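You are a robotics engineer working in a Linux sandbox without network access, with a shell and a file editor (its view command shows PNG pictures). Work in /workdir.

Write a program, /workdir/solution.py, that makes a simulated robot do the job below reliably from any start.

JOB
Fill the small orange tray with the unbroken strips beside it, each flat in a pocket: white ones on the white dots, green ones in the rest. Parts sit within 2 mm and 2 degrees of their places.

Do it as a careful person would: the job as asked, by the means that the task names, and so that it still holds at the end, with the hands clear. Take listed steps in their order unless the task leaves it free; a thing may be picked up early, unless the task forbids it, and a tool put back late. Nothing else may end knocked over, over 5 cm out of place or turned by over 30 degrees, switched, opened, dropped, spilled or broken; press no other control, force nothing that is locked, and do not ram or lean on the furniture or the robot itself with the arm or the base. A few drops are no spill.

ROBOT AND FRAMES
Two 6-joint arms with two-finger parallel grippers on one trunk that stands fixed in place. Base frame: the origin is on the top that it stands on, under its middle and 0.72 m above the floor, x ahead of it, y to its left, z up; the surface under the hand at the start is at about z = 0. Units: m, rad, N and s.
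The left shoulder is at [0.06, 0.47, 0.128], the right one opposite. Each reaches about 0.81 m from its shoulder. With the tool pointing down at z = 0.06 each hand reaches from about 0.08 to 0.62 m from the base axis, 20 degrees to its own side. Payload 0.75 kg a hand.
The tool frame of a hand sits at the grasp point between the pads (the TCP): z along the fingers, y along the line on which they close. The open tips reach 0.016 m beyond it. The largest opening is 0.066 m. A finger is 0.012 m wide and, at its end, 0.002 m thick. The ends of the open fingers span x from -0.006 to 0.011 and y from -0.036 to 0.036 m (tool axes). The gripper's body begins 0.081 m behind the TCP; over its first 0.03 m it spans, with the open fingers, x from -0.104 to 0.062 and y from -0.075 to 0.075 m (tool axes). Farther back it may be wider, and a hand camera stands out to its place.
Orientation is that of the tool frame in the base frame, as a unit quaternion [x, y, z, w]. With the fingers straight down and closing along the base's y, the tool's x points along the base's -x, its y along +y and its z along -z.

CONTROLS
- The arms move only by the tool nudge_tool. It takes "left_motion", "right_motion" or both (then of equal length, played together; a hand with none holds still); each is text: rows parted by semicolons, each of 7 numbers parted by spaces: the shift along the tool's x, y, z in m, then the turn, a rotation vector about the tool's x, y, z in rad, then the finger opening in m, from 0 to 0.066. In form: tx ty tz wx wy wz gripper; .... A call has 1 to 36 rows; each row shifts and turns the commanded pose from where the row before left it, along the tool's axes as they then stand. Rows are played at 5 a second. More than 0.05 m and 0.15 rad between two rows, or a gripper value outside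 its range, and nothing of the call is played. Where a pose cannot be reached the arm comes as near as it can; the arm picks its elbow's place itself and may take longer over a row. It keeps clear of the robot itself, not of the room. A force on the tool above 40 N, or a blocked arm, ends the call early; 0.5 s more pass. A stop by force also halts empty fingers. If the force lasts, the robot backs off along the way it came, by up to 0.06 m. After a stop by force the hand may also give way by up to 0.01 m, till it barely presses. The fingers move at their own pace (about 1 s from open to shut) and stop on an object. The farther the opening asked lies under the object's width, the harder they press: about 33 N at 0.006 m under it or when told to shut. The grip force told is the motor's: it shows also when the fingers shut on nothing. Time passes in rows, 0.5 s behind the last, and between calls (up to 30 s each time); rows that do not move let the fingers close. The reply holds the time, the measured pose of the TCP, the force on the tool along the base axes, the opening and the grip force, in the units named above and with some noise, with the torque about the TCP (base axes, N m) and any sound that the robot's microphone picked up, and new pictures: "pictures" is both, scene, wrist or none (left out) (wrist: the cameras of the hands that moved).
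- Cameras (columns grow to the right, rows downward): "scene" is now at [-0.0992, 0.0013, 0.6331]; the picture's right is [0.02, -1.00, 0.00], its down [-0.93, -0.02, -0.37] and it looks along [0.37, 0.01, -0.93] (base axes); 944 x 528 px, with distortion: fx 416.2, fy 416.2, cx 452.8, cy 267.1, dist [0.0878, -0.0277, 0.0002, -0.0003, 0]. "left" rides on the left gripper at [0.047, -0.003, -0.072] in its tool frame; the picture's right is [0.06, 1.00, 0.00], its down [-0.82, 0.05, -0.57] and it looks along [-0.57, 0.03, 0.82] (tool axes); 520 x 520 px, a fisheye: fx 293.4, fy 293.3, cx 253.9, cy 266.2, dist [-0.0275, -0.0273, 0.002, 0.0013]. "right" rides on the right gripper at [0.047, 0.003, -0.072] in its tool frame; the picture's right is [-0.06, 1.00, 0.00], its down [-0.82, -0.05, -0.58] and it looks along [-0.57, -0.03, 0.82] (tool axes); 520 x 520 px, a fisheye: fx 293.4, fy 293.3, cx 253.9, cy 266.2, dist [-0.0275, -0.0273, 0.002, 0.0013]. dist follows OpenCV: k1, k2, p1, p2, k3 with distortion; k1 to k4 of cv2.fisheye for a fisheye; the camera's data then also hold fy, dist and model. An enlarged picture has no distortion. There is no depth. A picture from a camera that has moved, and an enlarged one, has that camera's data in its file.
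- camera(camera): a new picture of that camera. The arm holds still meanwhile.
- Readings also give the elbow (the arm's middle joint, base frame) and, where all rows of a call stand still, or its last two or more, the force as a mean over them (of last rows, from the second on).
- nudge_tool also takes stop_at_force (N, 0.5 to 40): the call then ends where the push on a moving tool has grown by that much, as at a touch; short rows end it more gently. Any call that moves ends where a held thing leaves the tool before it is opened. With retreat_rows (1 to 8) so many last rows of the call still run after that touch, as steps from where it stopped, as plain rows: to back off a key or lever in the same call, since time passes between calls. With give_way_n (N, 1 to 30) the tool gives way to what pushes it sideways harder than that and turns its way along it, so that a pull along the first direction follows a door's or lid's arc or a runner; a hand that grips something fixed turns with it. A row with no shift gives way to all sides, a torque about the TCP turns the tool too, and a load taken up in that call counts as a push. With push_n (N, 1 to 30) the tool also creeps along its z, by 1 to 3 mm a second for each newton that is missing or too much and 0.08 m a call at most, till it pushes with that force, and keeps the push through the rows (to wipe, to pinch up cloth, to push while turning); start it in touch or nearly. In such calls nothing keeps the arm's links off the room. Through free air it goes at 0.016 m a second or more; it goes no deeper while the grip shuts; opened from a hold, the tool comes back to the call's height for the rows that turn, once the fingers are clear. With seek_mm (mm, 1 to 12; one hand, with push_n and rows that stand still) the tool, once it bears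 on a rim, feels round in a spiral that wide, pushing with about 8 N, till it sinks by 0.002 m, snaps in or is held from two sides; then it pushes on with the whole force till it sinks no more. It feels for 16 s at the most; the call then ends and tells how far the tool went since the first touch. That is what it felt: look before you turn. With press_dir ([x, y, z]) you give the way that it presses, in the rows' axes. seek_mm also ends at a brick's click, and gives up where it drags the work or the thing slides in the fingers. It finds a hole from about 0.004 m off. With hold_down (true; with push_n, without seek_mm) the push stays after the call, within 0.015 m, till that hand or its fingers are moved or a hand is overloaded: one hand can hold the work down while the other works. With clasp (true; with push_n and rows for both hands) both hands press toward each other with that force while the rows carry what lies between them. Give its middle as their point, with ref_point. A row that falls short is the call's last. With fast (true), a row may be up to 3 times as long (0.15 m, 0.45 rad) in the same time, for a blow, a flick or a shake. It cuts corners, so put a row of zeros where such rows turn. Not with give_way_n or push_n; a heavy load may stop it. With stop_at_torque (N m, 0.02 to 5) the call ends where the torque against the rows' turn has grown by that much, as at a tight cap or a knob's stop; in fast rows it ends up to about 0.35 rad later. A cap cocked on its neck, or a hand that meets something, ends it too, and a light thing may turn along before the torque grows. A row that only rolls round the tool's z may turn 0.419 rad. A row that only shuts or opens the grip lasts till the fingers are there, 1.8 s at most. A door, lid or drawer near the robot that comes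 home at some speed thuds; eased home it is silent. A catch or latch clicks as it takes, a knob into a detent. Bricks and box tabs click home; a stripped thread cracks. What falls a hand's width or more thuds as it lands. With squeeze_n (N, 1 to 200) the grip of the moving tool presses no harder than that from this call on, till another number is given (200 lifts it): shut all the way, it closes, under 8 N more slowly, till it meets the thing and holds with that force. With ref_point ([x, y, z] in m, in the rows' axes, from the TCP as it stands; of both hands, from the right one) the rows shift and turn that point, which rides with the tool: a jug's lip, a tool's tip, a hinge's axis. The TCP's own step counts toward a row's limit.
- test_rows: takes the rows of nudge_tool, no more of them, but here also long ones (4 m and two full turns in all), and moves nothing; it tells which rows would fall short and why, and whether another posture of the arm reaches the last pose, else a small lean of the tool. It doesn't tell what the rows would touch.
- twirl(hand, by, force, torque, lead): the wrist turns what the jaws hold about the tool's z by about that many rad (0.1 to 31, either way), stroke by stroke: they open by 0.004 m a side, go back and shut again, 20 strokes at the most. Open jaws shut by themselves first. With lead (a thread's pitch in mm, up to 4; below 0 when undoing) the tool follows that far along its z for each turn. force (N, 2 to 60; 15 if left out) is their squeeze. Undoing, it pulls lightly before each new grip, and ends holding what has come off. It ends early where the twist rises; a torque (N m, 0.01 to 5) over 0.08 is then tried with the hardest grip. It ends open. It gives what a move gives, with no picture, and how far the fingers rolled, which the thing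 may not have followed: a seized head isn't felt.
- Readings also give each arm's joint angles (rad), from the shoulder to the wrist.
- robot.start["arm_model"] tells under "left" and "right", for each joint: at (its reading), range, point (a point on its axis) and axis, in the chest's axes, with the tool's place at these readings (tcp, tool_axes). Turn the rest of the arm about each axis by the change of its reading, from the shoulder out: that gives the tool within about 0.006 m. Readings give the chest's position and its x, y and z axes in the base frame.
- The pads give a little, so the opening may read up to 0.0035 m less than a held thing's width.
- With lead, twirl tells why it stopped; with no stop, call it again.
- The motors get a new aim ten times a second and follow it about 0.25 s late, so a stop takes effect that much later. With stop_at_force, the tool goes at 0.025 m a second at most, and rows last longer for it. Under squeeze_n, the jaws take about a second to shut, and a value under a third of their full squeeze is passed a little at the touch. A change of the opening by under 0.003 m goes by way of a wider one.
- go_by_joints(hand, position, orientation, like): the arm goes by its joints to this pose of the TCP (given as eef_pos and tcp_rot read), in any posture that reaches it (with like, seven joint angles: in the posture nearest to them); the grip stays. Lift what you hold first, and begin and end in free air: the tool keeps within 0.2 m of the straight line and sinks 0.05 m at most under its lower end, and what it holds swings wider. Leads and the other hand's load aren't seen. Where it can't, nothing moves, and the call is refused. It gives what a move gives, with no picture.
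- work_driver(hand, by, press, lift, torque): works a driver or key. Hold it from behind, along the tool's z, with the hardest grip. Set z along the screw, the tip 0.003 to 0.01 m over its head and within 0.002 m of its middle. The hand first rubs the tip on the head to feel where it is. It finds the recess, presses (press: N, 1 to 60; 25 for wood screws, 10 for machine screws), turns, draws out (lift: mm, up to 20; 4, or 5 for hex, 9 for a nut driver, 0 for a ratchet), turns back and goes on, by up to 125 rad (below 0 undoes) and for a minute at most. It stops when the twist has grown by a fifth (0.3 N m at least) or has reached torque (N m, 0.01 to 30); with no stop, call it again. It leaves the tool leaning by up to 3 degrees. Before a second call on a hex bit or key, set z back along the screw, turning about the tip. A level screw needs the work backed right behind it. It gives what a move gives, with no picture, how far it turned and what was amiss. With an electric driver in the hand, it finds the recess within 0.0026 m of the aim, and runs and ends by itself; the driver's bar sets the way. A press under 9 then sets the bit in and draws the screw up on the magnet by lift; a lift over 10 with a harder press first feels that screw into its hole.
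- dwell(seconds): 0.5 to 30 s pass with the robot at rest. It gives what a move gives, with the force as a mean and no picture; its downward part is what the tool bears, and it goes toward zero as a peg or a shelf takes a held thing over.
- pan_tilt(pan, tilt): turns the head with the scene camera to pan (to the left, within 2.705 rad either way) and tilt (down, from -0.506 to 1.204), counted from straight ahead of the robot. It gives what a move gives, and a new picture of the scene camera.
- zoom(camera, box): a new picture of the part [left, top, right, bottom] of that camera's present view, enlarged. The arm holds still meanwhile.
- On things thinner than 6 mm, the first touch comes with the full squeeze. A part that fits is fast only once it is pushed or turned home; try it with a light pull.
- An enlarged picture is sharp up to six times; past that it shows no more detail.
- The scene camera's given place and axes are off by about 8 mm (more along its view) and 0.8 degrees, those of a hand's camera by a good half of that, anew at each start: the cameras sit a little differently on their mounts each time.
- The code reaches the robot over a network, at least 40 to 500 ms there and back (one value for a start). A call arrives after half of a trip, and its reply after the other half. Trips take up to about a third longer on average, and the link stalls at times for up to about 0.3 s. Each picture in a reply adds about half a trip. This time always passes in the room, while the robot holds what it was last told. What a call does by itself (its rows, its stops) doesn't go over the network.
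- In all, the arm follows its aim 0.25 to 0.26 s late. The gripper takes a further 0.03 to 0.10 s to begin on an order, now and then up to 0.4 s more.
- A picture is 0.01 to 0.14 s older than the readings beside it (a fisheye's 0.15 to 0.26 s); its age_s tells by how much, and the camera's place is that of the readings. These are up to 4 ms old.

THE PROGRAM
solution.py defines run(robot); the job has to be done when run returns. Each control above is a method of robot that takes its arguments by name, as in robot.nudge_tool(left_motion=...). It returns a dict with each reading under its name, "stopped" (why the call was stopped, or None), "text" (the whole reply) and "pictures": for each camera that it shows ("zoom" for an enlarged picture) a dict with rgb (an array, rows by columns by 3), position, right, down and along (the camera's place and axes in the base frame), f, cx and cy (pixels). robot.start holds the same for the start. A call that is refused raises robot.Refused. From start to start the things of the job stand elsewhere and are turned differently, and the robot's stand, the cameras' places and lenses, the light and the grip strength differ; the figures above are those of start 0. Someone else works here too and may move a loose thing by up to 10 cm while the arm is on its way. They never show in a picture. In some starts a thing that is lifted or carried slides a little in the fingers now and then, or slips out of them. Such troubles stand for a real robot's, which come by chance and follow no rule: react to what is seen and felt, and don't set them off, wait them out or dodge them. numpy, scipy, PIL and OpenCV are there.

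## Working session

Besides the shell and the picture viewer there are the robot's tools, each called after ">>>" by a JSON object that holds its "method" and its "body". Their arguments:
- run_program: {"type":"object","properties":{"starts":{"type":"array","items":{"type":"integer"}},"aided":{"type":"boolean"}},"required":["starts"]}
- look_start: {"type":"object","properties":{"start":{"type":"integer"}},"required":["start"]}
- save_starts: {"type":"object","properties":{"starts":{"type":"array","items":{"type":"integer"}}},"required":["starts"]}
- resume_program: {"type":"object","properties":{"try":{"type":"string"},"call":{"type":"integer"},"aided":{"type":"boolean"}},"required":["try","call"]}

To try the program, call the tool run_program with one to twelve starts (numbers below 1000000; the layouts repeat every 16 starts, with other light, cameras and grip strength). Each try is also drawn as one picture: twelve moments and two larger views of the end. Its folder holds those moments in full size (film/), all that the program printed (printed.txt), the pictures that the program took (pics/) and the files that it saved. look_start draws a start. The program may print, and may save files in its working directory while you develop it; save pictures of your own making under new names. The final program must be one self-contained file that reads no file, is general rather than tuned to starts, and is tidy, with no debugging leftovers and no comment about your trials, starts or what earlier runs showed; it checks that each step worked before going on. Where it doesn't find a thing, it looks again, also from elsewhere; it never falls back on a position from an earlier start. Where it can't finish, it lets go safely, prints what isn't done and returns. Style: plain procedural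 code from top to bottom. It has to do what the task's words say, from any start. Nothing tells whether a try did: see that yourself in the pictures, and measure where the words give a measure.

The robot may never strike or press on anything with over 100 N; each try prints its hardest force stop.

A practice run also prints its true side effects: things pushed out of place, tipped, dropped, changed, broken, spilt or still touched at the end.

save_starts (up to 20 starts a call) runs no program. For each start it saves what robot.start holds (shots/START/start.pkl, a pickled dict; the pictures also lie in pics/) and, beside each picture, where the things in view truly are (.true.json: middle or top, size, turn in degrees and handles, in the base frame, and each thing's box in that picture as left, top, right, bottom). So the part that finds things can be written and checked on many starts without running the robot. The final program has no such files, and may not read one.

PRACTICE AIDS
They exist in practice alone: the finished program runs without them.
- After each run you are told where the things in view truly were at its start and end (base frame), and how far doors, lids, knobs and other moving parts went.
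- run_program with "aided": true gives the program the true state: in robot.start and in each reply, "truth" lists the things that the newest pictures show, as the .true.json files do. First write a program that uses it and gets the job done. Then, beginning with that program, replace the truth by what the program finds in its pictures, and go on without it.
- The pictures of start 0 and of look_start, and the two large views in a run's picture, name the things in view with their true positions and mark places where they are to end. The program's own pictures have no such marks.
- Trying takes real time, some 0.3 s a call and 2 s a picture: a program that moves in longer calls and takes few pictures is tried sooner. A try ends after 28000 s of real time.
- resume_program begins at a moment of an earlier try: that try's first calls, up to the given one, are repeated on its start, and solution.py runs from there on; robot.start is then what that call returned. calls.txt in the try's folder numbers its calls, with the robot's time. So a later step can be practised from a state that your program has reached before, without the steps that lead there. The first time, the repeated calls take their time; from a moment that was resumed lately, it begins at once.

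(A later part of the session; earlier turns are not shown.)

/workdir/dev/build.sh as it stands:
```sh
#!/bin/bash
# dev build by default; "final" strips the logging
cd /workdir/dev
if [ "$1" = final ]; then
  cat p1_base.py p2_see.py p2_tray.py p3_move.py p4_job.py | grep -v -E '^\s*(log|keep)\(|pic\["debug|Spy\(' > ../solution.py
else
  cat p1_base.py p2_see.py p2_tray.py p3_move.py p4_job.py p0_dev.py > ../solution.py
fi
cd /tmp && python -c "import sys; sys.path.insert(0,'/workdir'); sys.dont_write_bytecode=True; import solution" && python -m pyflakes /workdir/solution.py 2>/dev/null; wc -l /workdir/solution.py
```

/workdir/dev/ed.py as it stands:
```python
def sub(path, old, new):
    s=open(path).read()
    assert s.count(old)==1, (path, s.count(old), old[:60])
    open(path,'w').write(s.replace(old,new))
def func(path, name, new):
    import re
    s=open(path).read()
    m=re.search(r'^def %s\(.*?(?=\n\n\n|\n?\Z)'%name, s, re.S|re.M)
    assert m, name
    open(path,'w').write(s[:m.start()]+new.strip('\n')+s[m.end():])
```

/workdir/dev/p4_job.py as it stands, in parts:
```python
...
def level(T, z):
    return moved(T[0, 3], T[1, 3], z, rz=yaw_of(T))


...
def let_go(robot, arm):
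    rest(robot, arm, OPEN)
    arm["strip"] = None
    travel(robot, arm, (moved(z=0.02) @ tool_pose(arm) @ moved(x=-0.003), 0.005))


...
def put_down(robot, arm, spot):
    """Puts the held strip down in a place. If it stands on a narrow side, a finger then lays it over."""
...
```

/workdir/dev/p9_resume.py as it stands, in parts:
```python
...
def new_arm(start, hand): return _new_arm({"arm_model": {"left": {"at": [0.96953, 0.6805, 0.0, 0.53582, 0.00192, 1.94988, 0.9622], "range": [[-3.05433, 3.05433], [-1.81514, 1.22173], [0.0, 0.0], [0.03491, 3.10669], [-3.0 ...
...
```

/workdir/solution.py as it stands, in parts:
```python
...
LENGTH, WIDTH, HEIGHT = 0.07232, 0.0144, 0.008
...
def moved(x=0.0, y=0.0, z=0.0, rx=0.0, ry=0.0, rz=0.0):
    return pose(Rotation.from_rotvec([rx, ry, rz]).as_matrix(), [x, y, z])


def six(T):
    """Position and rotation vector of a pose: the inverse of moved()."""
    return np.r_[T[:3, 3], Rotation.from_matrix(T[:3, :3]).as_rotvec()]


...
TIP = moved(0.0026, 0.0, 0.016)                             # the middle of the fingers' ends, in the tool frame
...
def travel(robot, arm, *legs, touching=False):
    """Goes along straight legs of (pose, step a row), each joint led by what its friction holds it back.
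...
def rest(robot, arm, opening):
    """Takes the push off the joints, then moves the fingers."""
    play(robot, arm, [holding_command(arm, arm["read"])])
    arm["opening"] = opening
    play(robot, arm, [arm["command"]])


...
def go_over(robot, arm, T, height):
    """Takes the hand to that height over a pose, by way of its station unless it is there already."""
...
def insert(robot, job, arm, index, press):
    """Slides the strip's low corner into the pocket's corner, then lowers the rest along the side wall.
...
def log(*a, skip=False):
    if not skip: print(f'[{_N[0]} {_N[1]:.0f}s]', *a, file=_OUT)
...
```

```bash
cd /workdir/dev && cat p4_job.py
```

```text
# ---------------------------------------------------------------- taking stock with the head camera

SQUARE = np.array([[1.0, 1, 0], [1, -1, 0], [-1, -1, 0], [-1, 1, 0]])
BESIDE = np.array([0.32, 0.47])                             # how far from the tray strips are sought, along x and y


def level(T, z):
    return moved(T[0, 3], T[1, 3], z, rz=yaw_of(T))


def is_near(S, T, along, across, turn):
    """Whether two strips' poses agree that closely, whichever way round they point."""
    off = np.abs(inv(S) @ T)
    return off[0, 3] < along and off[1, 3] < across and off[1, 0] < turn


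def zoom_on(robot, wide, points):
    pixels = np.clip(project(wide, inv(told_pose(wide)), points), 0, wide["rgb"].shape[1::-1])
    box = [int(value) for value in np.r_[pixels.min(0), pixels.max(0)]]
    return robot.zoom(camera="scene", box=box)["pictures"]["zoom"]


def locate_tray(robot, job):
    """Finds the tray. Gives the wide and the enlarged picture, and the correction of the camera's pose that levels it."""
    for pan, tilt in ((0.0, 1.2), (0.4, 1.1), (-0.4, 1.1), (0.0, 0.9)):
        wide = robot.pan_tilt(pan=pan, tilt=tilt)["pictures"]["scene"]
        rough = find_orange_square(wide)
        if rough is None:
            continue
        pic = zoom_on(robot, wide, apply(rough, 0.13 * SQUARE))
        guesses = [inv(told_pose(pic)) @ rough @ moved(rz=turn) for turn in np.arange(4) * np.pi / 2]
        T, count = max((fit_tray(pic, guess, 0.02, job["laid"]) for guess in guesses), key=lambda fit: fit[1])
        log("tray", count)
        keep("tray", pic=pic, T=T, laid=job["laid"])
        if count > 300:
            camera = level(told_pose(pic) @ T, 0.0) @ inv(T)
            camera[:2, 3] = pic["position"][:2]
            job["tray"], pic["pose"] = camera @ T, camera
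            return wide, pic, camera @ inv(told_pose(pic))
    raise RuntimeError("the tray doesn't show")


def read_dots(pic, tray):
    """The colour that each pocket asks for."""
    colours = []
    for pocket in POCKETS:
        view = plan_view(pic, inv(pic["pose"]) @ tray @ pocket @ moved(z=FLOOR_Z - RIB_Z), 0.002, 0.002, 0.001)
        colours.append("white" if view[..., 2].mean() > 0.8 * view[..., 0].mean() else "green")
    return colours


def check_laid(job, pic):
    """Strikes off the laid strips that have left their pockets."""
    tray = inv(pic["pose"]) @ job["tray"]
    for index, strip in list(job["laid"].items()):
        place = tray @ POCKETS[index] @ SEATED
        T = fit_strip(pic, place, strip, 1e-5, 1e-4, first_span=3)
        log("  check", index, None if T is None else six(inv(place) @ T)[[0, 1, 5]] * 1e3)
        bare = is_orange(plan_view(pic, place, 0.033, 0.004, 0.001)).mean() > 0.1
        if bare or (T is not None and norm((inv(place) @ T)[:2, 3]) > 0.0017):
            del job["laid"][index]


def new_strips(job, pic, area, half_x, half_y):
    """The strips on or beside the tray that a picture shows in an area, and that aren't known yet."""
    known = [s["pose"] for s in job["loose"]] + [job["tray"] @ s["pose"] for s in job["laid"].values()]
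    strips = []
    for strip in find_strips(pic, inv(pic["pose"]) @ area, half_x, half_y):
        on_tray = np.abs((inv(job["tray"]) @ area @ strip["pose"])[:2, 3]).max() < RIM_HALF
        T = raised(area @ strip["pose"], pic["pose"], RIB_Z * on_tray)
        if np.all(np.abs(T - job["area"])[:2, 3] < BESIDE) and not any(is_near(K, T, 0.03, 0.009, 0.15) for K in known):
            strips.append(dict(strip, pose=T, on_tray=on_tray))
    return strips


def survey(robot, job):
    """Finds the tray, the loose strips and how high things stand round them."""
    wide, pic, fix = locate_tray(robot, job)
    if "colours" not in job:
        job["colours"], job["area"] = read_dots(pic, job["tray"]), moved(*job["tray"][:2, 3], HEIGHT)
    check_laid(job, pic)
    pic = zoom_on(robot, wide, apply(job["area"], SQUARE * [*BESIDE, 0]))
    pic["pose"] = fix @ told_pose(pic)
    job["loose"] = []
    job["loose"] += new_strips(job, pic, job["area"], *BESIDE)
    view = plan_view(pic, inv(pic["pose"]) @ job["area"], *BESIDE, 0.001)
    maps, dark = marble_maps(view)
    bulky = cv2.morphologyEx(dark.astype(np.uint8), cv2.MORPH_OPEN, np.ones((13, 13))) > 0
    job["heights"] = np.where(maps["white"][0] | maps["green"][0] | bulky, FLOOR_Z + HEIGHT, RIB_Z * is_orange(view))
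    log("survey", six(job["tray"])[[0, 1, 5]] * 1e3, len(job["laid"]), "laid", "".join(c[0] for c in job["colours"]), [(s["colour"][0], *np.round(s["pose"][:2, 3] * 1e3).tolist(), round(float(s["score"]), 2), *("N" * (s["width"] < WIDTH))) for s in job["loose"]])
    keep("survey", pic=pic, area=job["area"], tray=job["tray"], loose=job["loose"], laid=job["laid"])


def search_with_hands(robot, job):
    """Looks for more strips on the table from above, with each hand's camera in several directions."""
    for arm in job["arms"]:
        take_turn(robot, job, arm)
        for heading in (-2.2, -0.8, 0.6):
            go_over(robot, arm, station(arm, moved(rz=arm["side"] * heading) @ DOWN), 0.09)
            pic = look(robot, arm)
            job["loose"] += [s for s in new_strips(job, pic, level(pic["pose"], HEIGHT), 0.2, 0.2) if not s["on_tray"]]


def is_clear(job, T, half_x, half_y):
    """Whether hardly anything stands up into a rectangle in the plane z = 0 of frame T."""
    points = apply(T, np.array([[x, y, 0] for x in np.arange(-half_x, half_x, 0.002) for y in np.arange(-half_y, half_y, 0.002)]))
    column, row = np.clip((points[:, :2] - job["area"][:2, 3] + BESIDE) * 1000, 0, 2000 * BESIDE).astype(int).T
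    on_tray = np.abs(apply(inv(job["tray"]), points)[:, :2]).max(1) < RIM_HALF + 0.005
    return np.count_nonzero(np.maximum(job["heights"][row, column], RIB_Z * on_tray) > points[:, 2]) < 4


# ---------------------------------------------------------------- picking up and putting down

GRIP_ALONG, GRIP_DEPTH = 0.029, 0.0033                      # the fingertips' place from a strip's middle and top
RAKE_ALONG = -0.024                                         # where they come down to push a strip sideways
OPEN, SHUT = 0.026, 0.006


def grip_at(along=GRIP_ALONG, pitch=0.0, roll=0.0):
    """The tool's pose in the frame of a strip's top face. The strip's long end lies under the hand's camera."""
    return moved(along, 0.0, -GRIP_DEPTH, roll, pitch) @ DOWN @ inv(TIP)


def take_turn(robot, job, arm):
    """Parks the other hand. The first time, it measures this arm's joint offsets against the tray."""
    for other in job["arms"]:
        if other is not arm:
            park(robot, other)
    if not arm["calibrated"]:
        heading = moved(rz=-arm["side"] * np.pi / 4) @ DOWN
        arm["opening"] = 0.066
        go_over(robot, arm, station(arm, moved(rz=0.4 * np.sin(job["troubles"])) @ heading), 0.075)
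        look(robot, arm)
        for z in (0.11, 0.06):
            travel(robot, arm, (moved(*job["tray"][:2, 3] + [0.02, arm["side"] * 0.02], z) @ heading, 0.03))
            pic = look(robot, arm)
            seen = sight_tray(job, pic, job["tray"], 0.04)
            arm["offset"] = inverse(arm, job["tray"] @ inv(seen) @ tool_pose(arm)) - arm["read"]
            log("offset", arm["offset"] * 1e3)
        arm["calibrated"] = True


def sight_tray(job, pic, guess, reach):
    """The tray's pose as a hand's camera sees it. Its pattern repeats, so the fit near the guess always competes."""
    fits = [fit_tray(pic, inv(pic["pose"]) @ guess, each, job["laid"]) for each in {0.008, reach}]
    T, count = max(fits, key=lambda fit: fit[1])
    log("   tray", count, [f[1] for f in fits], six(inv(guess) @ pic["pose"] @ T) * 1e3)
    keep("wtray", pic=pic, guess=inv(pic["pose"]) @ guess, T=T, reach=reach, laid=job["laid"])
    if count < (55 if norm((pic["pose"] @ T - guess)[:2, 3]) < 0.01 else 100):
        raise RuntimeError("the tray isn't where it was")
    return pic["pose"] @ T


def sight_strip(pic, guess, strip, height=0.005, least_slope=0.15):
    """A strip's pose as a hand's camera sees it, given how unsure its height is should an end not show.

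    Slope shows poorly, so the guess's slope stands unless it is off by more than least_slope."""
    guess = inv(pic["pose"]) @ guess
    T = fit_strip(pic, guess, strip, 0.005, 0.1, first_stretch=2)
    log("   free pitch", None if T is None else six(inv(guess) @ T)[[2, 4]] * 1e3)
    if T is not None and abs(six(inv(guess) @ T)[4]) > least_slope:
        log("   strip SLOPED", pic["debug"][3] * 100, six(inv(guess) @ T) * 1e3)
        keep("wstrip", pic=pic, guess=guess, T=T, colour=strip["colour"], ends=(1, -1))
        return pic["pose"] @ T
    for height_spread, slope_spread, ends, stretch in ((0.005, 0.001, (1, -1), 1), (height, 0.001, (1,), 1),
                                                       (height, 0.001, (-1,), 1), (height, 0.001, (1,), 3), (0.005, 0.1, (1,), 1)):
        T = fit_strip(pic, guess, strip, height_spread, slope_spread, ends, first_stretch=stretch)
        log("   strip", len(ends), slope_spread, pic["debug"][3] * 100, None if T is None else six(inv(guess) @ T) * 1e3)
        keep("wstrip", pic=pic, guess=guess, T=T, colour=strip["colour"], ends=ends)
        if T is not None:
            return pic["pose"] @ T
    raise RuntimeError("the strip isn't where it was")


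def holds_strip(arm):
    return arm["opening"] == SHUT and arm["gap"] > SHUT + 0.0007


def find_again(robot, arm, strip):
    """A strip that the head camera saw, as the hand's camera sees it from above."""
    pic, S = look(robot, arm), strip["pose"]
    reach, least_slope = (0.012, 0.04) if strip["on_tray"] else (0.026, 0.15)
    near = [other for other in find_strips(pic, inv(pic["pose"]) @ S, 0.13, 0.13)
            if other["colour"] == strip["colour"] and is_near(S, S @ other["pose"], reach, reach, 0.25)]
    log("  near", [(six(s["pose"])[[0, 1, 5]] * 1e3, s["width"], round(float(s["score"]), 2)) for s in near])
    keep("coarse", pic=pic, S=S, colour=strip["colour"])
    if not near:
        raise RuntimeError("the strip isn't where it was")
    found = min(near, key=lambda other: norm(other["pose"][:2, 3]))
    guess = S @ found["pose"] @ moved(rz=np.pi * (found["pose"][0, 0] < 0))
    return dict(found, pose=sight_strip(pic, guess, found, least_slope=least_slope))


def outward(arm, T):
    """A level frame at a pose, whose x points the way out."""
    return moved(*T[:3, 3], rz=np.arctan2(*way_out(arm, T)[::-1]))


def rake_out(robot, arm, strip, rake):
    """Pushes a strip that can't be gripped where it lies, with the fingertips leaning in behind it."""
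    arm["opening"] = 0.012
    go_over(robot, arm, outward(arm, strip["pose"]) @ moved(0.05) @ rake, 0.028)
    out = outward(arm, find_again(robot, arm, strip)["pose"])
    travel(robot, arm, (moved(z=0.015) @ out @ rake, 0.008))
    settle(robot, arm, out @ rake, [0.002, 0.003, 0.0012])
    travel(robot, arm, (out @ moved(0.045) @ rake, 0.004), touching=True)


def pick(robot, arm, strip, grip):
    """Finds a strip again from above, grips it and lifts it."""
    arm["opening"] = OPEN
    go_over(robot, arm, strip["pose"] @ grip, 0.028)
    strip = find_again(robot, arm, strip)
    S = strip["pose"]
    travel(robot, arm, (moved(z=0.009) @ S @ grip, 0.008))
    for _ in range(4):
        settle(robot, arm, S @ grip, [0.0012, 0.002, 0.0008])
        S = sight_strip(look(robot, arm), S, strip)
        miss = (inv(S @ grip @ TIP) @ tool_pose(arm) @ TIP)[:3, 3]
        log("  grip miss", miss * 1e3)
        if np.all(np.abs(miss) < [0.002, 0.003, 0.0012]):
            break
    else:
        raise RuntimeError("the fingers don't get round the strip")
    rest(robot, arm, SHUT)
    log("  gap", arm["gap"])
    if not holds_strip(arm):
        raise RuntimeError("the fingers shut on nothing")
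    x, _, z, _, pitch, _ = six(inv(S) @ tool_pose(arm) @ TIP @ DOWN)
    arm["strip"] = dict(strip, pose=S, grip=moved(x, 0.0, z, ry=pitch) @ DOWN @ inv(TIP))
    travel(robot, arm, (moved(z=0.012) @ tool_pose(arm), 0.004), (moved(z=CLEARANCE) @ tool_pose(arm), 0.01))
    if not holds_strip(arm):
        raise RuntimeError("the strip slipped out")


def let_go(robot, arm):
    rest(robot, arm, OPEN)
    arm["strip"] = None
    travel(robot, arm, (moved(z=0.02) @ tool_pose(arm) @ moved(x=-0.003), 0.005))


def free_spot(robot, job, arm, taker):
    """A clear place on the table where an arm can put its strip, and the taker can pick it up by its end."""
    middle = station(taker, DOWN)[:2, 3]
    places = sorted(np.mgrid[0.08:0.42:0.015, -0.33:0.34:0.015].reshape(2, -1).T, key=lambda xy: norm(xy - middle))
    top = HEIGHT + WIDTH - arm["strip"]["width"]
    spots = (moved(x, y, top, rz=yaw) for x, y in places for yaw in np.arange(8) * np.pi / 4)
    clear = (spot for spot in spots if distance(taker, spot) > 0.22 and is_clear(job, level(spot, 0.004), 0.05, 0.026)
             and in_range(taker, spot @ grip_at()) and in_range(arm, spot @ arm["strip"]["grip"]))
    for spot in islice(clear, 100):
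        if can_reach(robot, arm, spot @ arm["strip"]["grip"]):
            return spot
    raise RuntimeError("there is no clear place for the strip")


def put_down(robot, arm, spot):
    """Puts the held strip down in a place. If it stands on a narrow side, a finger then lays it over."""
    standing = arm["strip"]["width"] < WIDTH
    goal = spot @ arm["strip"]["grip"]
    log("put down", six(spot) * 1e3, standing)
    go_over(robot, arm, goal, 0.015)
    travel(robot, arm, (goal, 0.003), touching=True)
    if standing:
        rest(robot, arm, 0.036)
        travel(robot, arm, (moved(*0.028 * spot[:2, 1], -0.001) @ tool_pose(arm), 0.002), touching=True)
    let_go(robot, arm)


# ---------------------------------------------------------------- laying a strip

def seat(tray, index):
    return tray @ POCKETS[index] @ SEATED


def low_corner(index):
    """The bottom corner that goes in first: at the held end, on the side of the strips laid before."""
    return moved(LENGTH / 2, -FREE_SIDE[index] * WIDTH / 2, -HEIGHT)


def tipped(index, inward, up, pitch=0.13, roll=0.15, swing=-0.02):
    """A strip's pose from its seat: the low corner moved toward its two walls and up, and the strip tipped about it."""
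    side, corner = FREE_SIDE[index], low_corner(index)
    return corner @ moved(inward, -side * inward, up, rz=side * swing) @ moved(ry=pitch) @ moved(rx=side * roll) @ inv(corner)


def sight_pocket(robot, job, arm, index, hovering=False):
    """Measures the held strip and the tray in one picture.

    Gives how far the low corner is toward its two walls and above the floor, and the far end toward the side wall."""
    pic, strip = look(robot, arm), arm["strip"]
    if not holds_strip(arm):
        raise RuntimeError("the strip slipped out")
    S = sight_strip(pic, tool_pose(arm) @ inv(strip["grip"]), strip, 2e-5, 0.04 if hovering else 0.15)
    strip["grip"] = inv(S) @ tool_pose(arm)
    along, _, _, _, pitch, _ = six(strip["grip"] @ TIP @ DOWN)
    if abs(along - GRIP_ALONG) > 0.004 or abs(pitch) > 0.2:
        raise RuntimeError("the strip slid in the fingers")
    outline = project(pic, inv(pic["pose"]) @ S, strip_outline(WIDTH, 12, 3)[0] * [1.03, 1.15, 1])
    cv2.fillConvexPoly(pic["clear"], cv2.convexHull(np.round(outline).astype(np.int32)), 0)
    arm["tray"] = sight_tray(job, pic, arm["tray"], 0.11 if hovering else 0.008)
    x, y, z, _, _, yaw = six(inv(seat(arm["tray"], index) @ low_corner(index)) @ S @ low_corner(index))
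    log("  corner", np.array([x, -FREE_SIDE[index] * y, z, FREE_SIDE[index] * (yaw * LENGTH - y)]) * 1e3, "tilt", six(inv(seat(arm["tray"], index)) @ S)[3:] * 1e3 * [FREE_SIDE[index], 1, FREE_SIDE[index]], "grip", six(strip["grip"] @ TIP @ DOWN) * 1e3)
    return x, -FREE_SIDE[index] * y, z, FREE_SIDE[index] * (yaw * LENGTH - y)


def hover(robot, job, arm, index):
    """Takes the held strip over a pocket and measures both. The far end keeps clear of the strips laid across it."""
    back = moved(0.022 if index >= len(POCKETS) // 3 else 0.0)
    go_over(robot, arm, seat(arm["tray"], index) @ back @ tipped(index, -0.003, 0.0) @ arm["strip"]["grip"], 0.02)
    before = arm["tray"]
    sight_pocket(robot, job, arm, index, hovering=True)
    if norm((arm["tray"] - before)[:2, 3]) > 0.018:
        raise RuntimeError("the tray has moved")


def insert(robot, job, arm, index, press):
    """Slides the strip's low corner into the pocket's corner, then lowers the rest along the side wall.

    The hand aims past the walls throughout, so a strip that has missed them shows by standing out."""
    def goal(*shape):
        return seat(arm["tray"], index) @ tipped(index, *shape) @ arm["strip"]["grip"]

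    hover(robot, job, arm, index)
    settle(robot, arm, goal(-0.003, 0.0055), [0.0012, 0.0012, 0.0015])
    legs = [(goal(inward, -press), 0.0015) for inward in (-0.003, -0.003, 0.0025)]
    for push in (0.0035, 0.0045, 0.0):
        travel(robot, arm, *legs, touching=True)
        x, y, z, _ = sight_pocket(robot, job, arm, index)
        if z > 0.002 or max(x, y) > 0.0013 or min(x, y) > -0.0005:
            break
        legs = [(goal(push, -0.0005), 0.0015)]
    if z < 0.002 and -0.0005 < min(x, y) and max(x, y) < 0.0013:
        shapes = [(0.09, 0.15, -0.02), (0.05, 0.15, -0.02), (0.02, 0.15, -0.02), (-0.01, 0.15, -0.02), (-0.03, 0.15, -0.01),
                  (-0.03, 0.15, 0.0), (-0.03, 0.15, 0.012), (-0.03, 0.1, 0.008), (-0.02, 0.05, 0.005), (-0.01, 0.0, 0.005)]
        travel(robot, arm, *[(goal(0.002, -press, *shape), 0.003) for shape in shapes], touching=True)
        x, y, z, far = sight_pocket(robot, job, arm, index)
        if z < 0.002 and 0.3 * z - 0.0009 < min(x, y, far) and max(x, y, far) < 0.0012:
            return True
    log("  AGAIN")
    travel(robot, arm, (goal(0.0, 0.01), 0.003))
    return False


def lay(robot, job, arm, index):
    """Lays the held strip in a pocket and checks that it lies flat."""
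    strip, arm["tray"] = arm["strip"], job["tray"]
    reach = distance(arm, seat(job["tray"], index) @ strip["grip"])
    press = np.interp(reach, [0.38, 0.52], [0.0015, 0.003])     # a stretched arm is softer
    if not any(insert(robot, job, arm, index, press + more) for more in (0.0, 0.001, 0.0015, 0.002, 0.002)):
        raise RuntimeError("the strip doesn't go into its pocket")
    let_go(robot, arm)
    pic = look(robot, arm)
    tray = sight_tray(job, pic, arm["tray"], 0.008)
    job["tray"] = level(tray, 0.0)
    off = inv(seat(tray, index)) @ sight_strip(pic, seat(tray, index), strip)
    log("  laid", index, strip["colour"], six(off)[[0, 1, 2, 5]] * 1e3 * [1, -FREE_SIDE[index], 1, FREE_SIDE[index]])
    if off[2, 3] > 0.0005 or np.any(np.abs(six(off)) > [0.0013, 0.0011, 0.0013, 0.05, 0.025, 0.025]):
        raise RuntimeError("the strip doesn't lie flat in its pocket")
    job["laid"][index] = dict(strip, pose=POCKETS[index] @ SEATED @ level(off, 0.0))


# ---------------------------------------------------------------- the job

MOST_ATTEMPTS, MOST_TROUBLES = 8, 25                        # for one pocket, and in all


def distance(arm, T):
    return norm(T[:2, 3] - arm["points"][0, :2])


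def nearer_arm(job, T):
    return min(job["arms"], key=lambda arm: distance(arm, T))


def able_arms(job, T):
    """The arms that reach a pose with ease, or else about as well as the nearer one."""
    limit = max(0.535, distance(nearer_arm(job, T), T) + 0.025)
    return [arm for arm in job["arms"] if distance(arm, T) < limit]


def choose_arm(job, index):
    """Of the arms that reach a pocket, the one with the most strips of its colour to spare."""
    colour = job["colours"][index]
    waiting = {i: able_arms(job, seat(job["tray"], i) @ grip_at())
               for i, other in enumerate(job["colours"]) if other == colour and i not in job["laid"]}

    def spare(arm):
        own = sum(s["colour"] == colour and nearer_arm(job, s["pose"]) is arm for s in job["loose"])
        return own - sum(len(arms) == 1 and arms[0] is arm for arms in waiting.values())

    return max(waiting[index], key=lambda arm: (min(spare(arm), 1), not arm["parked"]))


def ways_to_take(job, arm, layer, strip):
    """What an arm can do with a strip, each way with its cost: lay it, shift it to a better place, or rake it out."""
    T, ways = strip["pose"], []
    starts = [(S, along, "shift", cost) for S in (T, T @ moved(rz=np.pi)) for along, cost in ((GRIP_ALONG, 0), (-0.024, 1))]
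    handy = 0.2 < distance(arm, T) < 0.55 and norm(T[:2, 3]) > 0.2
    if abs(way_out(arm, T) @ T[:2, 1]) > 0.6 and not handy and not strip["on_tray"]:
        starts.append((outward(arm, T), RAKE_ALONG, "rake", 2))
    for S, along, action, cost in starts:
        upright = S @ grip_at(along)
        tight = sum(not is_clear(job, S @ moved(along, y, -GRIP_DEPTH), 0.006, 0.003) for y in (-0.014, 0.016))
        tried = sum(np.allclose(upright, P, atol=0.12) and norm((upright - P)[:3, 3]) < 0.01 for P in job["tried"])
        stretch = max(distance(arm, upright) - 0.5, 0)
        cost += (4 * tight + 3 * tried - 12 * strip["on_tray"] + 2 * (arm is not layer) + 10 * stretch
                 + norm(T[:2, 3] - station(arm, T)[:2, 3]) + 0.02 * abs(inverse(arm, upright)[5]))
        out_x, out_y = way_out(arm, upright) @ S[:2, :2]
        leans = [(0.4, 0.012), (0.4, 0.0)] if action == "rake" else product((0.0, 0.15, 0.3, 0.5), (0.012, 0.005))
        for lean, margin in leans:
            grip = grip_at(along, np.clip(lean * out_x, -0.4, 0.4), np.clip(-lean * out_y, -0.08, 0.08))
            direct = arm is layer and not strip["on_tray"] and (along, lean) == (GRIP_ALONG, 0.0)
            ways.append({"cost": cost + 4 * lean - 400 * margin, "action": "lay" if direct else action, "arm": arm,
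                         "strip": strip, "frame": S, "grip": grip, "margin": margin, "upright": upright})
    return ways


def fill(robot, job, index):
    """Brings a strip to a pocket, or else nearer to it. Strips astray on the tray are taken first, awkward ones last."""
    colour = job["colours"][index]
    if not any(strip["colour"] == colour for strip in job["loose"]):
        search_with_hands(robot, job)
    layer = choose_arm(job, index)
    ways = [way for strip in job["loose"] if strip["colour"] == colour or strip["on_tray"]
            for arm in able_arms(job, strip["pose"]) for way in ways_to_take(job, arm, layer, strip)]
    for way in sorted(ways, key=lambda way: way["cost"]):
        arm, strip = way["arm"], way["strip"]
        if can_reach(robot, arm, way["frame"] @ way["grip"], way["margin"]):
            break
    else:
        raise RuntimeError(f"no {colour} strip is within reach")
    log("pick", arm["hand"], strip["colour"], six(way["frame"])[[0, 1, 2, 5]] * 1e3, "cost", round(way["cost"] + 4.8, 2), way["action"], six(way["grip"] @ TIP @ DOWN) * 1e3, way["margin"])
    job["tried"].append(way["upright"])
    job["loose"] = [other for other in job["loose"] if other is not strip]
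    take_turn(robot, job, arm)
    if way["action"] == "rake":
        rake_out(robot, arm, strip, way["grip"])
    else:
        pick(robot, arm, dict(strip, pose=way["frame"]), way["grip"])
        if way["action"] == "lay" and arm["strip"]["width"] == WIDTH:
            lay(robot, job, arm, index)
        else:
            put_down(robot, arm, free_spot(robot, job, arm, layer))
    rise(robot, arm)


def clear_hands(robot, job):
    """Puts down what a hand still holds and parks both."""
    for arm in job["arms"]:
        if holds_strip(arm):
            go_over(robot, arm, moved(0.08, arm["side"] * 0.15) @ station(arm, DOWN), 0.0)
            survey(robot, job)
            put_down(robot, arm, free_spot(robot, job, arm, arm))
        park(robot, arm)


def give_up(robot, job):
    """Puts back what a hand still holds and takes both hands away, as far as they will go."""
    for arm in job["arms"]:
        with suppress(RuntimeError, robot.Refused):
            if holds_strip(arm):
                put_down(robot, arm, arm["strip"]["pose"])
        with suppress(RuntimeError, robot.Refused):
            park(robot, arm)


def run(robot):
    robot = Spy(robot)
    job = {"arms": [new_arm(robot.start, hand) for hand in ("left", "right")], "laid": {}, "tried": [], "troubles": 0}
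    attempts = [0] * len(POCKETS)
    up_to_date = False
    while job["troubles"] < MOST_TROUBLES:
        try:
            if not up_to_date:
                clear_hands(robot, job)
                survey(robot, job)
            waiting = [i for i, count in enumerate(attempts) if i not in job["laid"] and count < MOST_ATTEMPTS]
            if not waiting:
                break
            index = waiting[0]
            attempts[index] += 1
            log("=== pocket", index, attempts[index])
            fill(robot, job, index)
            up_to_date = index in job["laid"] and len(waiting) > 1
        except (RuntimeError, robot.Refused) as trouble:
            log("TROUBLE", trouble)
            print("Looking again:", trouble)
            job["troubles"] += 1
            up_to_date = False
    else:
        give_up(robot, job)
    empty = len(POCKETS) - len(job["laid"])
    print(f"Not done: {empty} pockets are still empty." if empty else "All pockets are filled.")
```

```bash
cd /workdir/dev && sed -i 's/false/False/g; s/: true/: True/g; s/null/None/g' p9_resume.py; ./build.sh; cat p9_resume.py >> ../solution.py; cd /tmp && python -c "import sys; sys.path.insert(0,'/workdir'); sys.dont_write_bytecode=True; import solution; print(solution.new_arm(0,'left')['side'])"
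```

```text
1148 /workdir/solution.py
1
```

>>> {"method": "resume_program", "body": {"try": "021_start28", "call": 183, "aided": true}}

```text
start 28: the program ran to its end; ended at 489 s after 64 calls; force stops 0; side effects: none; picture: runs/025_start28/film.png
truly, at the start (base frame, m): marble strip middle [0.109, 0.205, 0.004], turned -88.0 degrees; marble strip middle [0.253, 0.189, 0.004], turned -112.0 degrees; marble strip middle [0.353, -0.051, 0.004], turned 6.0 degrees; marble strip middle [0.216, -0.158, 0.004], turned 11.0 degrees; marble strip middle [0.127, -0.253, 0.004], turned 6.0 degrees; marble strip middle [0.213, -0.301, 0.004], turned -6.0 degrees; marble strip middle [0.036, -0.141, 0.004], turned -2.0 degrees; marble strip middle [0.142, 0.173, 0.004], turned -90.0 degrees; marble strip middle [0.092, 0.347, 0.004], turned -84.0 degrees; marble strip middle [0.062, 0.187, 0.004], turned -87.0 degrees; marble strip middle [0.18, 0.184, 0.004], turned -85.0 degrees; marble strip middle [0.193, -0.21, 0.004], turned 0.0 degrees; marble strip middle [0.01, -0.254, 0.004], turned 3.0 degrees; marble strip middle [0.093, -0.184, 0.004], turned -5.0 degrees; marble strip middle [0.199, 0.274, 0.004], turned -108.0 degrees; empty tray middle [0.472, -0.402, 0.003], turned 1.0 degrees
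truly, at the end (base frame, m): marble strip middle [0.109, 0.205, 0.004], turned -88.0 degrees; marble strip middle [0.253, 0.189, 0.004], turned -112.0 degrees; marble strip middle [0.353, -0.051, 0.004], turned 6.0 degrees; marble strip middle [0.151, 0.02, 0.01], turned 49.0 degrees; marble strip middle [0.127, -0.253, 0.004], turned 6.0 degrees; marble strip middle [0.198, 0.22, 0.007], turned 62.0 degrees; marble strip middle [0.036, -0.141, 0.004], turned -2.0 degrees; marble strip middle [0.175, 0.021, 0.01], turned 49.0 degrees; marble strip middle [0.092, 0.347, 0.004], turned -84.0 degrees; marble strip middle [0.062, 0.187, 0.004], turned -87.0 degrees; marble strip middle [0.128, 0.019, 0.01], turned 49.0 degrees; marble strip middle [0.199, 0.023, 0.01], turned -132.0 degrees; marble strip middle [0.01, -0.254, 0.004], turned 3.0 degrees; marble strip middle [0.093, -0.184, 0.004], turned -5.0 degrees; marble strip middle [0.223, 0.025, 0.01], turned -132.0 degrees; laid stone strip middle [0.424, 0.442, 0.008], turned 48.0 degrees
Not done: 10 pockets are still empty.
```

```bash
cd /workdir; ls runs/025_start28 | head; grep -v settle runs/025_start28/out.txt | cut -c1-330 | head -60
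```

```text
calls.txt
film
film.png
log.pkl
out.txt
pics
printed.txt
solution.py
[3 365s] square 0.9435975551605225
[4 365s] tray 516
[4 365s]   check 0 [0.6 0.5 4.9]
[4 365s]   check 1 [-0.1  0.   5.8]
[4 365s]   check 2 [-0.2 -0.2  6.7]
[4 365s]   check 3 [ 0.3  0.4 -0.9]
[5 365s] survey [165.5  16.2  34.4] 4 laid gwgwggwgwggwgwg [('w', 254.0, 190.0, 1.0), ('w', 92.0, -186.0, 1.0), ('w', 36.0, -142.0, 1.0), ('g', 204.0, 194.0, 1.0), ('g', 124.0, -254.0, 1.0), ('g', 108.0, 204.0, 1.0), ('g', 62.0, 188.0, 1.0), ('g', 354.0, -54.0, 1.0), ('g', 6.0, -256.0, 0.98), ('g', 185.0, -2.0, 0.79, 'N'), ('w',
[5 365s] === pocket 4 1
[6 365s] pick left green [ 184.5   -1.8   22.9 2356.2] cost -11.75 shift [29.   0.  -3.3  0.  -0.   0. ] 0.012
[8 375s] fingers 0.9833333333333333 [  50.7   -2.5  -82.  -500.5 -464.2 1458.7]
[10 378s]    tray 434 [434, 429] [  4.7 -10.4  -0.6 -23.3 -37.4  66.8]
[10 378s] offset [-19.2   1.8  -3.9  29.3  35.7 -92.9]
[12 381s]    tray 372 [372, 372] [-0.1 -0.2  0.2  2.   0.3 -0. ]
[12 381s] offset [-19.6  -0.1  -0.   29.6  31.7 -93.3]
[15 391s]   near [(array([2.9, 1.7, 0. ]), 0.008, 0.81)]
[15 391s]    free pitch [-0.7 16.2]
[15 391s]    strip 2 0.001 [100.   90.9 100.  100. ] [-0.7 -0.7 -1.  -0.   0.  15.9]
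[20 398s]    free pitch [ 0.5 -8.4]
[20 398s]    strip 2 0.001 [ 93.2  79.5  91.7 100. ] [ 0.1  0.4  0.7 -0.  -0.  -0.3]
[20 398s]   grip miss [0.3 0.  1.2]
[22 400s]   gap 0.007
[24 402s] put down [  185.    225.     14.4    -0.     -0.  -2356.2] True
[34 428s] square 0.9420731067657471
[35 428s] tray 529
[35 428s]   check 0 [0.6 0.5 4. ]
[35 428s]   check 1 [-0.  -0.   4.9]
[35 428s]   check 2 [-0.2 -0.2  5. ]
[35 428s]   check 3 [0.5 0.3 1.2]
[36 428s] survey [165.5  16.2  34.4] 4 laid gwgwggwgwggwgwg [('w', 254.0, 190.0, 1.0), ('w', 92.0, -186.0, 1.0), ('w', 36.0, -142.0, 1.0), ('g', 354.0, -54.0, 1.0), ('g', 108.0, 204.0, 1.0), ('g', 62.0, 188.0, 1.0), ('g', 124.0, -254.0, 1.0), ('g', 6.0, -256.0, 0.99), ('g', 204.0, 194.0, 0.87), ('w', 92.0, 348.0, 0.76), ('g', 19
[36 428s] === pocket 4 2
[37 428s] pick left green [  203.5   194.2     8.  -2356.2] cost 0.04 lay [29.   0.  -3.3  0.  -0.   0. ] 0.012
[39 441s]   near [(array([ 4. , -2. , 52.4]), 0.0144, 0.9)]
[39 441s]    free pitch [ -2.  -68.1]
[39 441s]    strip 2 0.001 [100.   86.4 100.  100. ] [ -0.2   0.2  -0.9   0.   -0.2 -53. ]
[43 447s]    free pitch [ -0.4 -36.6]
[43 447s]    strip 2 0.001 [100.   70.5 100.  100. ] [ 0.1  0.4  0.2 -0.  -0.3 10.5]
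[43 447s]   grip miss [ 0.3  0.7 -0.4]
[45 449s]   gap 0.0135
[49 461s]    free pitch [ -1.6 -43.4]
[49 461s]    strip SLOPED [ 81.8  81.8 100.  100. ] [ -0.1   0.   -1.6   0.  -43.4   1.3]
[49 461s]    tray 265 [265, 265] [-0.7  2.7 -0.5  3.5 -3.9  0.4]
[49 461s]   corner [-5.  -3.3 18.3 -5.6] tilt [148.7  84.8 -31. ] grip [28.5 -0.  -2.5 -0.  46.  -1.3]
[55 471s]    free pitch [ 0.  -5.6]
[55 471s]    strip 2 0.001 [ 81.8  81.8 100.  100. ] [ 0.  -0.   0.1  0.  -0.  -0.5]
[55 471s]    tray 232 [232] [ 0.1  0.5 -0.3 -1.3 -7.2  2.7]
[55 471s]   corner [-0.1 -0.6 -0.9 -2.4] tilt [152.2 136.5 -25.4] grip [28.5  0.  -2.6 -0.  46.  -0.8]
[57 474s]    free pitch [-0.1 -9.5]
[57 474s]    strip 2 0.001 [ 81.8  81.8 100.  100. ] [ 0.  -0.   0.   0.  -0.1  0.1]
[57 474s]    tray 234 [234] [ 0.   2.3  0.  -0.3  2.6 15.1]
[57 474s]   corner [ 0.4 -0.3  0.7 -1.4] tilt [157.3 128.2 -14.2] grip [28.5  0.  -2.6 -0.  46.1 -0.9]
[59 478s]    free pitch [ -0.5 -68.6]
[59 478s]    strip 2 0.001 [ 61.4  77.3 100.  100. ] [-0.1 -0.2  0.2  0.  -0.2 -0.7]
[59 478s]    tray 218 [218] [ 0.2  0.1  0.8 -1.6  9.   3. ]
[59 478s]   corner [ 0.6 -0.1 -0.1  0.6] tilt [12.7 -7.1  8.5] grip [28.7  0.2 -2.8 -0.1 46.3 -0.2]
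[63 483s]    tray 267 [267] [ 0.4  0.2 -0.3 -0.2  0.4 -0.1]
[63 483s]    free pitch [ -0.3 -16.6]
[63 483s]    strip 2 0.001 [ 88.6  88.6 100.  100. ] [ 0.5  0.3 -0.2  0.  -0.   1.6]
[63 483s]   laid 4 green [ 0.5  0.3 -0.2 -1.6]
[63 483s] === pocket 5 1
```

View /workdir/runs/025_start28/film.png

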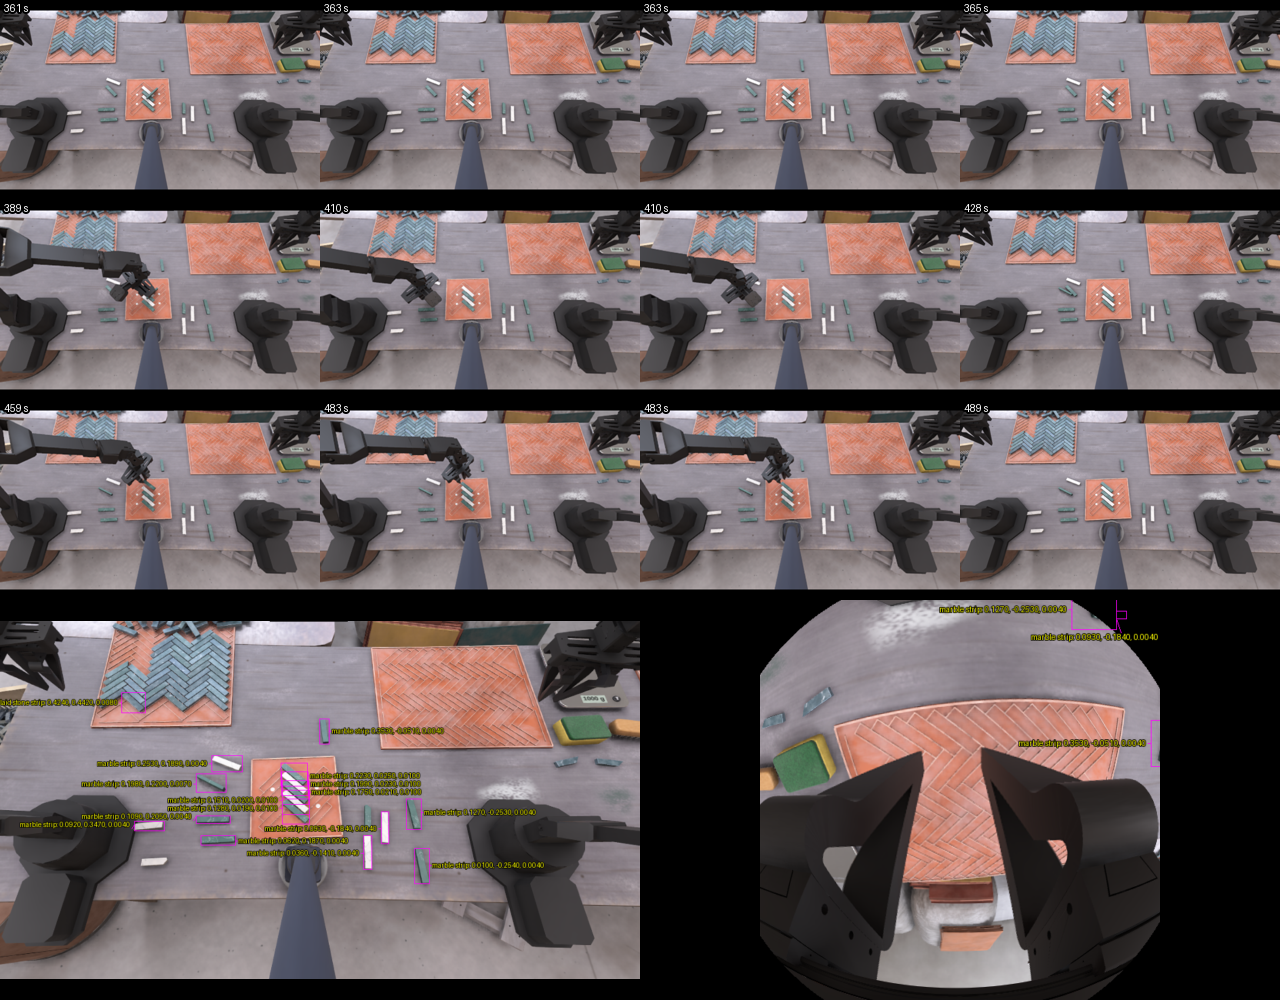

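```bash
cd /workdir/dev && python - <<'E'
from ed import *
func('p4_job.py','put_down','''def put_down(robot, arm, spot):
    """Puts the held strip down in a place. If it stands on a narrow side, a finger at its middle then lays it over."""
    grip, standing = arm["strip"]["grip"], arm["strip"]["width"] < WIDTH
    log("put down", six(spot) * 1e3, standing)
    go_over(robot, arm, spot @ grip, 0.015)
    travel(robot, arm, (spot @ grip, 0.003), touching=True)
    if standing:
        rest(robot, arm, 0.036)
        middle = moved(-(grip @ TIP)[0, 3]) @ grip
        travel(robot, arm, (spot @ middle, 0.004), (spot @ moved(y=0.028) @ middle, 0.002), touching=True)
    let_go(robot, arm)
''')
sub('p4_job.py','''    top = HEIGHT + WIDTH - arm["strip"]["width"]
''','''    top, room = (HEIGHT, 0.026) if arm["strip"]["width"] == WIDTH else (WIDTH, 0.04)
''')
sub('p4_job.py','level(spot, 0.004), 0.05, 0.026)','level(spot, 0.004), 0.05, room)')
E
./build.sh; cat p9_resume.py >> ../solution.py; grep -n -A16 "^def put_down" p4_job.py
```

```text
1148 /workdir/solution.py
258:def put_down(robot, arm, spot):
259-    """Puts the held strip down in a place. If it stands on a narrow side, a finger at its middle then lays it over."""
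260-    grip, standing = arm["strip"]["grip"], arm["strip"]["width"] < WIDTH
261-    log("put down", six(spot) * 1e3, standing)
262-    go_over(robot, arm, spot @ grip, 0.015)
263-    travel(robot, arm, (spot @ grip, 0.003), touching=True)
264-    if standing:
265-        rest(robot, arm, 0.036)
266-        middle = moved(-(grip @ TIP)[0, 3]) @ grip
267-        travel(robot, arm, (spot @ middle, 0.004), (spot @ moved(y=0.028) @ middle, 0.002), touching=True)
268-    let_go(robot, arm)
269-
270-
271-# ---------------------------------------------------------------- laying a strip
272-
273-def seat(tray, index):
274-    return tray @ POCKETS[index] @ SEATED
```

>>> {"method": "resume_program", "body": {"try": "021_start28", "call": 183, "aided": true}}

```text
start 28: the program ran to its end; ended at 491 s after 61 calls; force stops 0; side effects: none; picture: runs/026_start28/film.png
truly, at the start (base frame, m): marble strip middle [0.109, 0.205, 0.004], turned -88.0 degrees; marble strip middle [0.253, 0.189, 0.004], turned -112.0 degrees; marble strip middle [0.353, -0.051, 0.004], turned 6.0 degrees; marble strip middle [0.216, -0.158, 0.004], turned 11.0 degrees; marble strip middle [0.127, -0.253, 0.004], turned 6.0 degrees; marble strip middle [0.213, -0.301, 0.004], turned -6.0 degrees; marble strip middle [0.036, -0.141, 0.004], turned -2.0 degrees; marble strip middle [0.142, 0.173, 0.004], turned -90.0 degrees; marble strip middle [0.092, 0.347, 0.004], turned -84.0 degrees; marble strip middle [0.062, 0.187, 0.004], turned -87.0 degrees; marble strip middle [0.18, 0.184, 0.004], turned -85.0 degrees; marble strip middle [0.193, -0.21, 0.004], turned 0.0 degrees; marble strip middle [0.01, -0.254, 0.004], turned 3.0 degrees; marble strip middle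 [0.093, -0.184, 0.004], turned -5.0 degrees; marble strip middle [0.199, 0.274, 0.004], turned -108.0 degrees; empty tray middle [0.472, -0.402, 0.003], turned 1.0 degrees
truly, at the end (base frame, m): marble strip middle [0.109, 0.205, 0.004], turned -88.0 degrees; marble strip middle [0.253, 0.189, 0.004], turned -112.0 degrees; marble strip middle [0.353, -0.051, 0.004], turned 6.0 degrees; marble strip middle [0.151, 0.019, 0.01], turned 48.0 degrees; marble strip middle [0.127, -0.253, 0.004], turned 6.0 degrees; marble strip middle [0.179, 0.265, 0.004], turned -134.0 degrees; marble strip middle [0.036, -0.141, 0.004], turned -2.0 degrees; marble strip middle [0.174, 0.02, 0.01], turned 48.0 degrees; marble strip middle [0.092, 0.347, 0.004], turned -84.0 degrees; marble strip middle [0.062, 0.187, 0.004], turned -87.0 degrees; marble strip middle [0.127, 0.019, 0.01], turned 48.0 degrees; marble strip middle [0.198, 0.022, 0.01], turned -132.0 degrees; marble strip middle [0.01, -0.254, 0.004], turned 3.0 degrees; marble strip middle [0.093, -0.184, 0.004], turned -5.0 degrees; marble strip middle [0.222, 0.024, 0.01], turned -132.0 degrees; laid stone strip middle [0.424, 0.442, 0.008], turned 48.0 degrees
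Not done: 10 pockets are still empty.
```

```bash
cd /workdir/dev && ./build.sh final && awk 'length>120{print NR": "length": "$0}' ../solution.py | cut -c1-200; grep -n -i -E "debug|log\(|keep|spy|truth|trial|start [0-9]" ../solution.py | cut -c1-160
```

```text
1090 /workdir/solution.py
111: 122:     """The tool's pose in its camera, from the dark fingers against the table, and the share of edge points that agree."""
149: 125:     mask = cv2.circle(np.zeros(pic["rgb"].shape[:2], np.uint8), (round(pic["cx"]), round(pic["cy"])), round(pic["f"]), 1, -1)
152: 121:         outline = np.vstack([np.linspace(3 * c[0] - 2 * c[1], c[1], 9), c[2], np.linspace(c[3], 3 * c[4] - 2 * c[3], 9)])
191: 122:         cv2.remap(layers, np.float32(spots[:, None] + 1000 * apply(moved(rz=yaw), points)[:, :2]), None, cv2.INTER_LINEAR)
206: 127:         hue, hue_or_dark = (cv2.morphologyEx(np.float32(mask), cv2.MORPH_CLOSE, np.ones((3, 3))) for mask in (hue, hue | dark))
223: 122:     """Looks across a strip's outline for where its hue or its brightness ends, at the strip's ends over a stretched span.
239: 131:         is_edge = (slope > least_slope) & (hue[:, :-24] > 0) & (np.minimum(level[:, 24:], level[:, 18:-6]) < drop * level[:, :-24])
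250: 123:     """How far the camera stands outside each edge of a strip. From outside, the side face shows and widens the outline."""
310: 121:         out = np.maximum(np.abs(x * np.cos(yaw) + y * np.sin(yaw)), np.abs(y * np.cos(yaw) - x * np.sin(yaw))) - RIM_HALF
386: 121: LEARNING = np.array([0.5, 0.5, 0.5, 0.2, 0.15, 0.3])         # the share of a joint's miss that corrects its next command
556: 126:     """The place, clear of the robot's body, where a hand turns to or from the heading of pose T, as far as its wrist goes."""
592: 126:     """The level direction in which a pose gets handier: from the head's pole or the arm's base, or back from full stretch."""
602: 125:     way = [inverse(arm, moved(*inward * way_out(arm, T), height) @ T) for height in (0.03, 0.0) for inward in (0.0, -margin)]
646: 122:     """Finds the tray. Gives the wide and the enlarged picture, and the correction of the camera's pose that levels it."""
723: 130:     points = apply(T, np.array([[x, y, 0] for x in np.arange(-half_x, half_x, 0.002) for y in np.arange(-half_y, half_y, 0.002)]))
777: 131:                                                        (height, 0.001, (-1,), 1), (height, 0.001, (1,), 3), (0.005, 0.1, (1,), 1)):
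887: 126:     return corner @ moved(inward, -side * inward, up, rz=side * swing) @ moved(ry=pitch) @ moved(rx=side * roll) @ inv(corner)
936: 124:         shapes = [(0.09, 0.15, -0.02), (0.05, 0.15, -0.02), (0.02, 0.15, -0.02), (-0.01, 0.15, -0.02), (-0.03, 0.15, -0.01),
937: 123:                   (-0.03, 0.15, 0.0), (-0.03, 0.15, 0.012), (-0.03, 0.1, 0.008), (-0.02, 0.05, 0.005), (-0.01, 0.0, 0.005)]
998: 124:     starts = [(S, along, "shift", cost) for S in (T, T @ moved(rz=np.pi)) for along, cost in ((GRIP_ALONG, 0), (-0.024, 1))]
1020: 121:     """Brings a strip to a pocket, or else nearer to it. Strips astray on the tray are taken first, awkward ones last."""
112:    light = np.log(cv2.GaussianBlur(pic["rgb"].mean(2).astype(np.float32), (0, 0), 0.7) + 40)
143:    weight = (np.maximum(slope - 0.5 * slope.max(1, keepdims=True), 0) + 1e-9) * near
183:    return {"white": (white, np.log(blue) / 0.25), "green": (greenish, (green - red) / 0.12)}, green < 0.55
910:    """Takes the held strip over a pocket and measures both. The far end keeps clear of the strips laid across it."""
```

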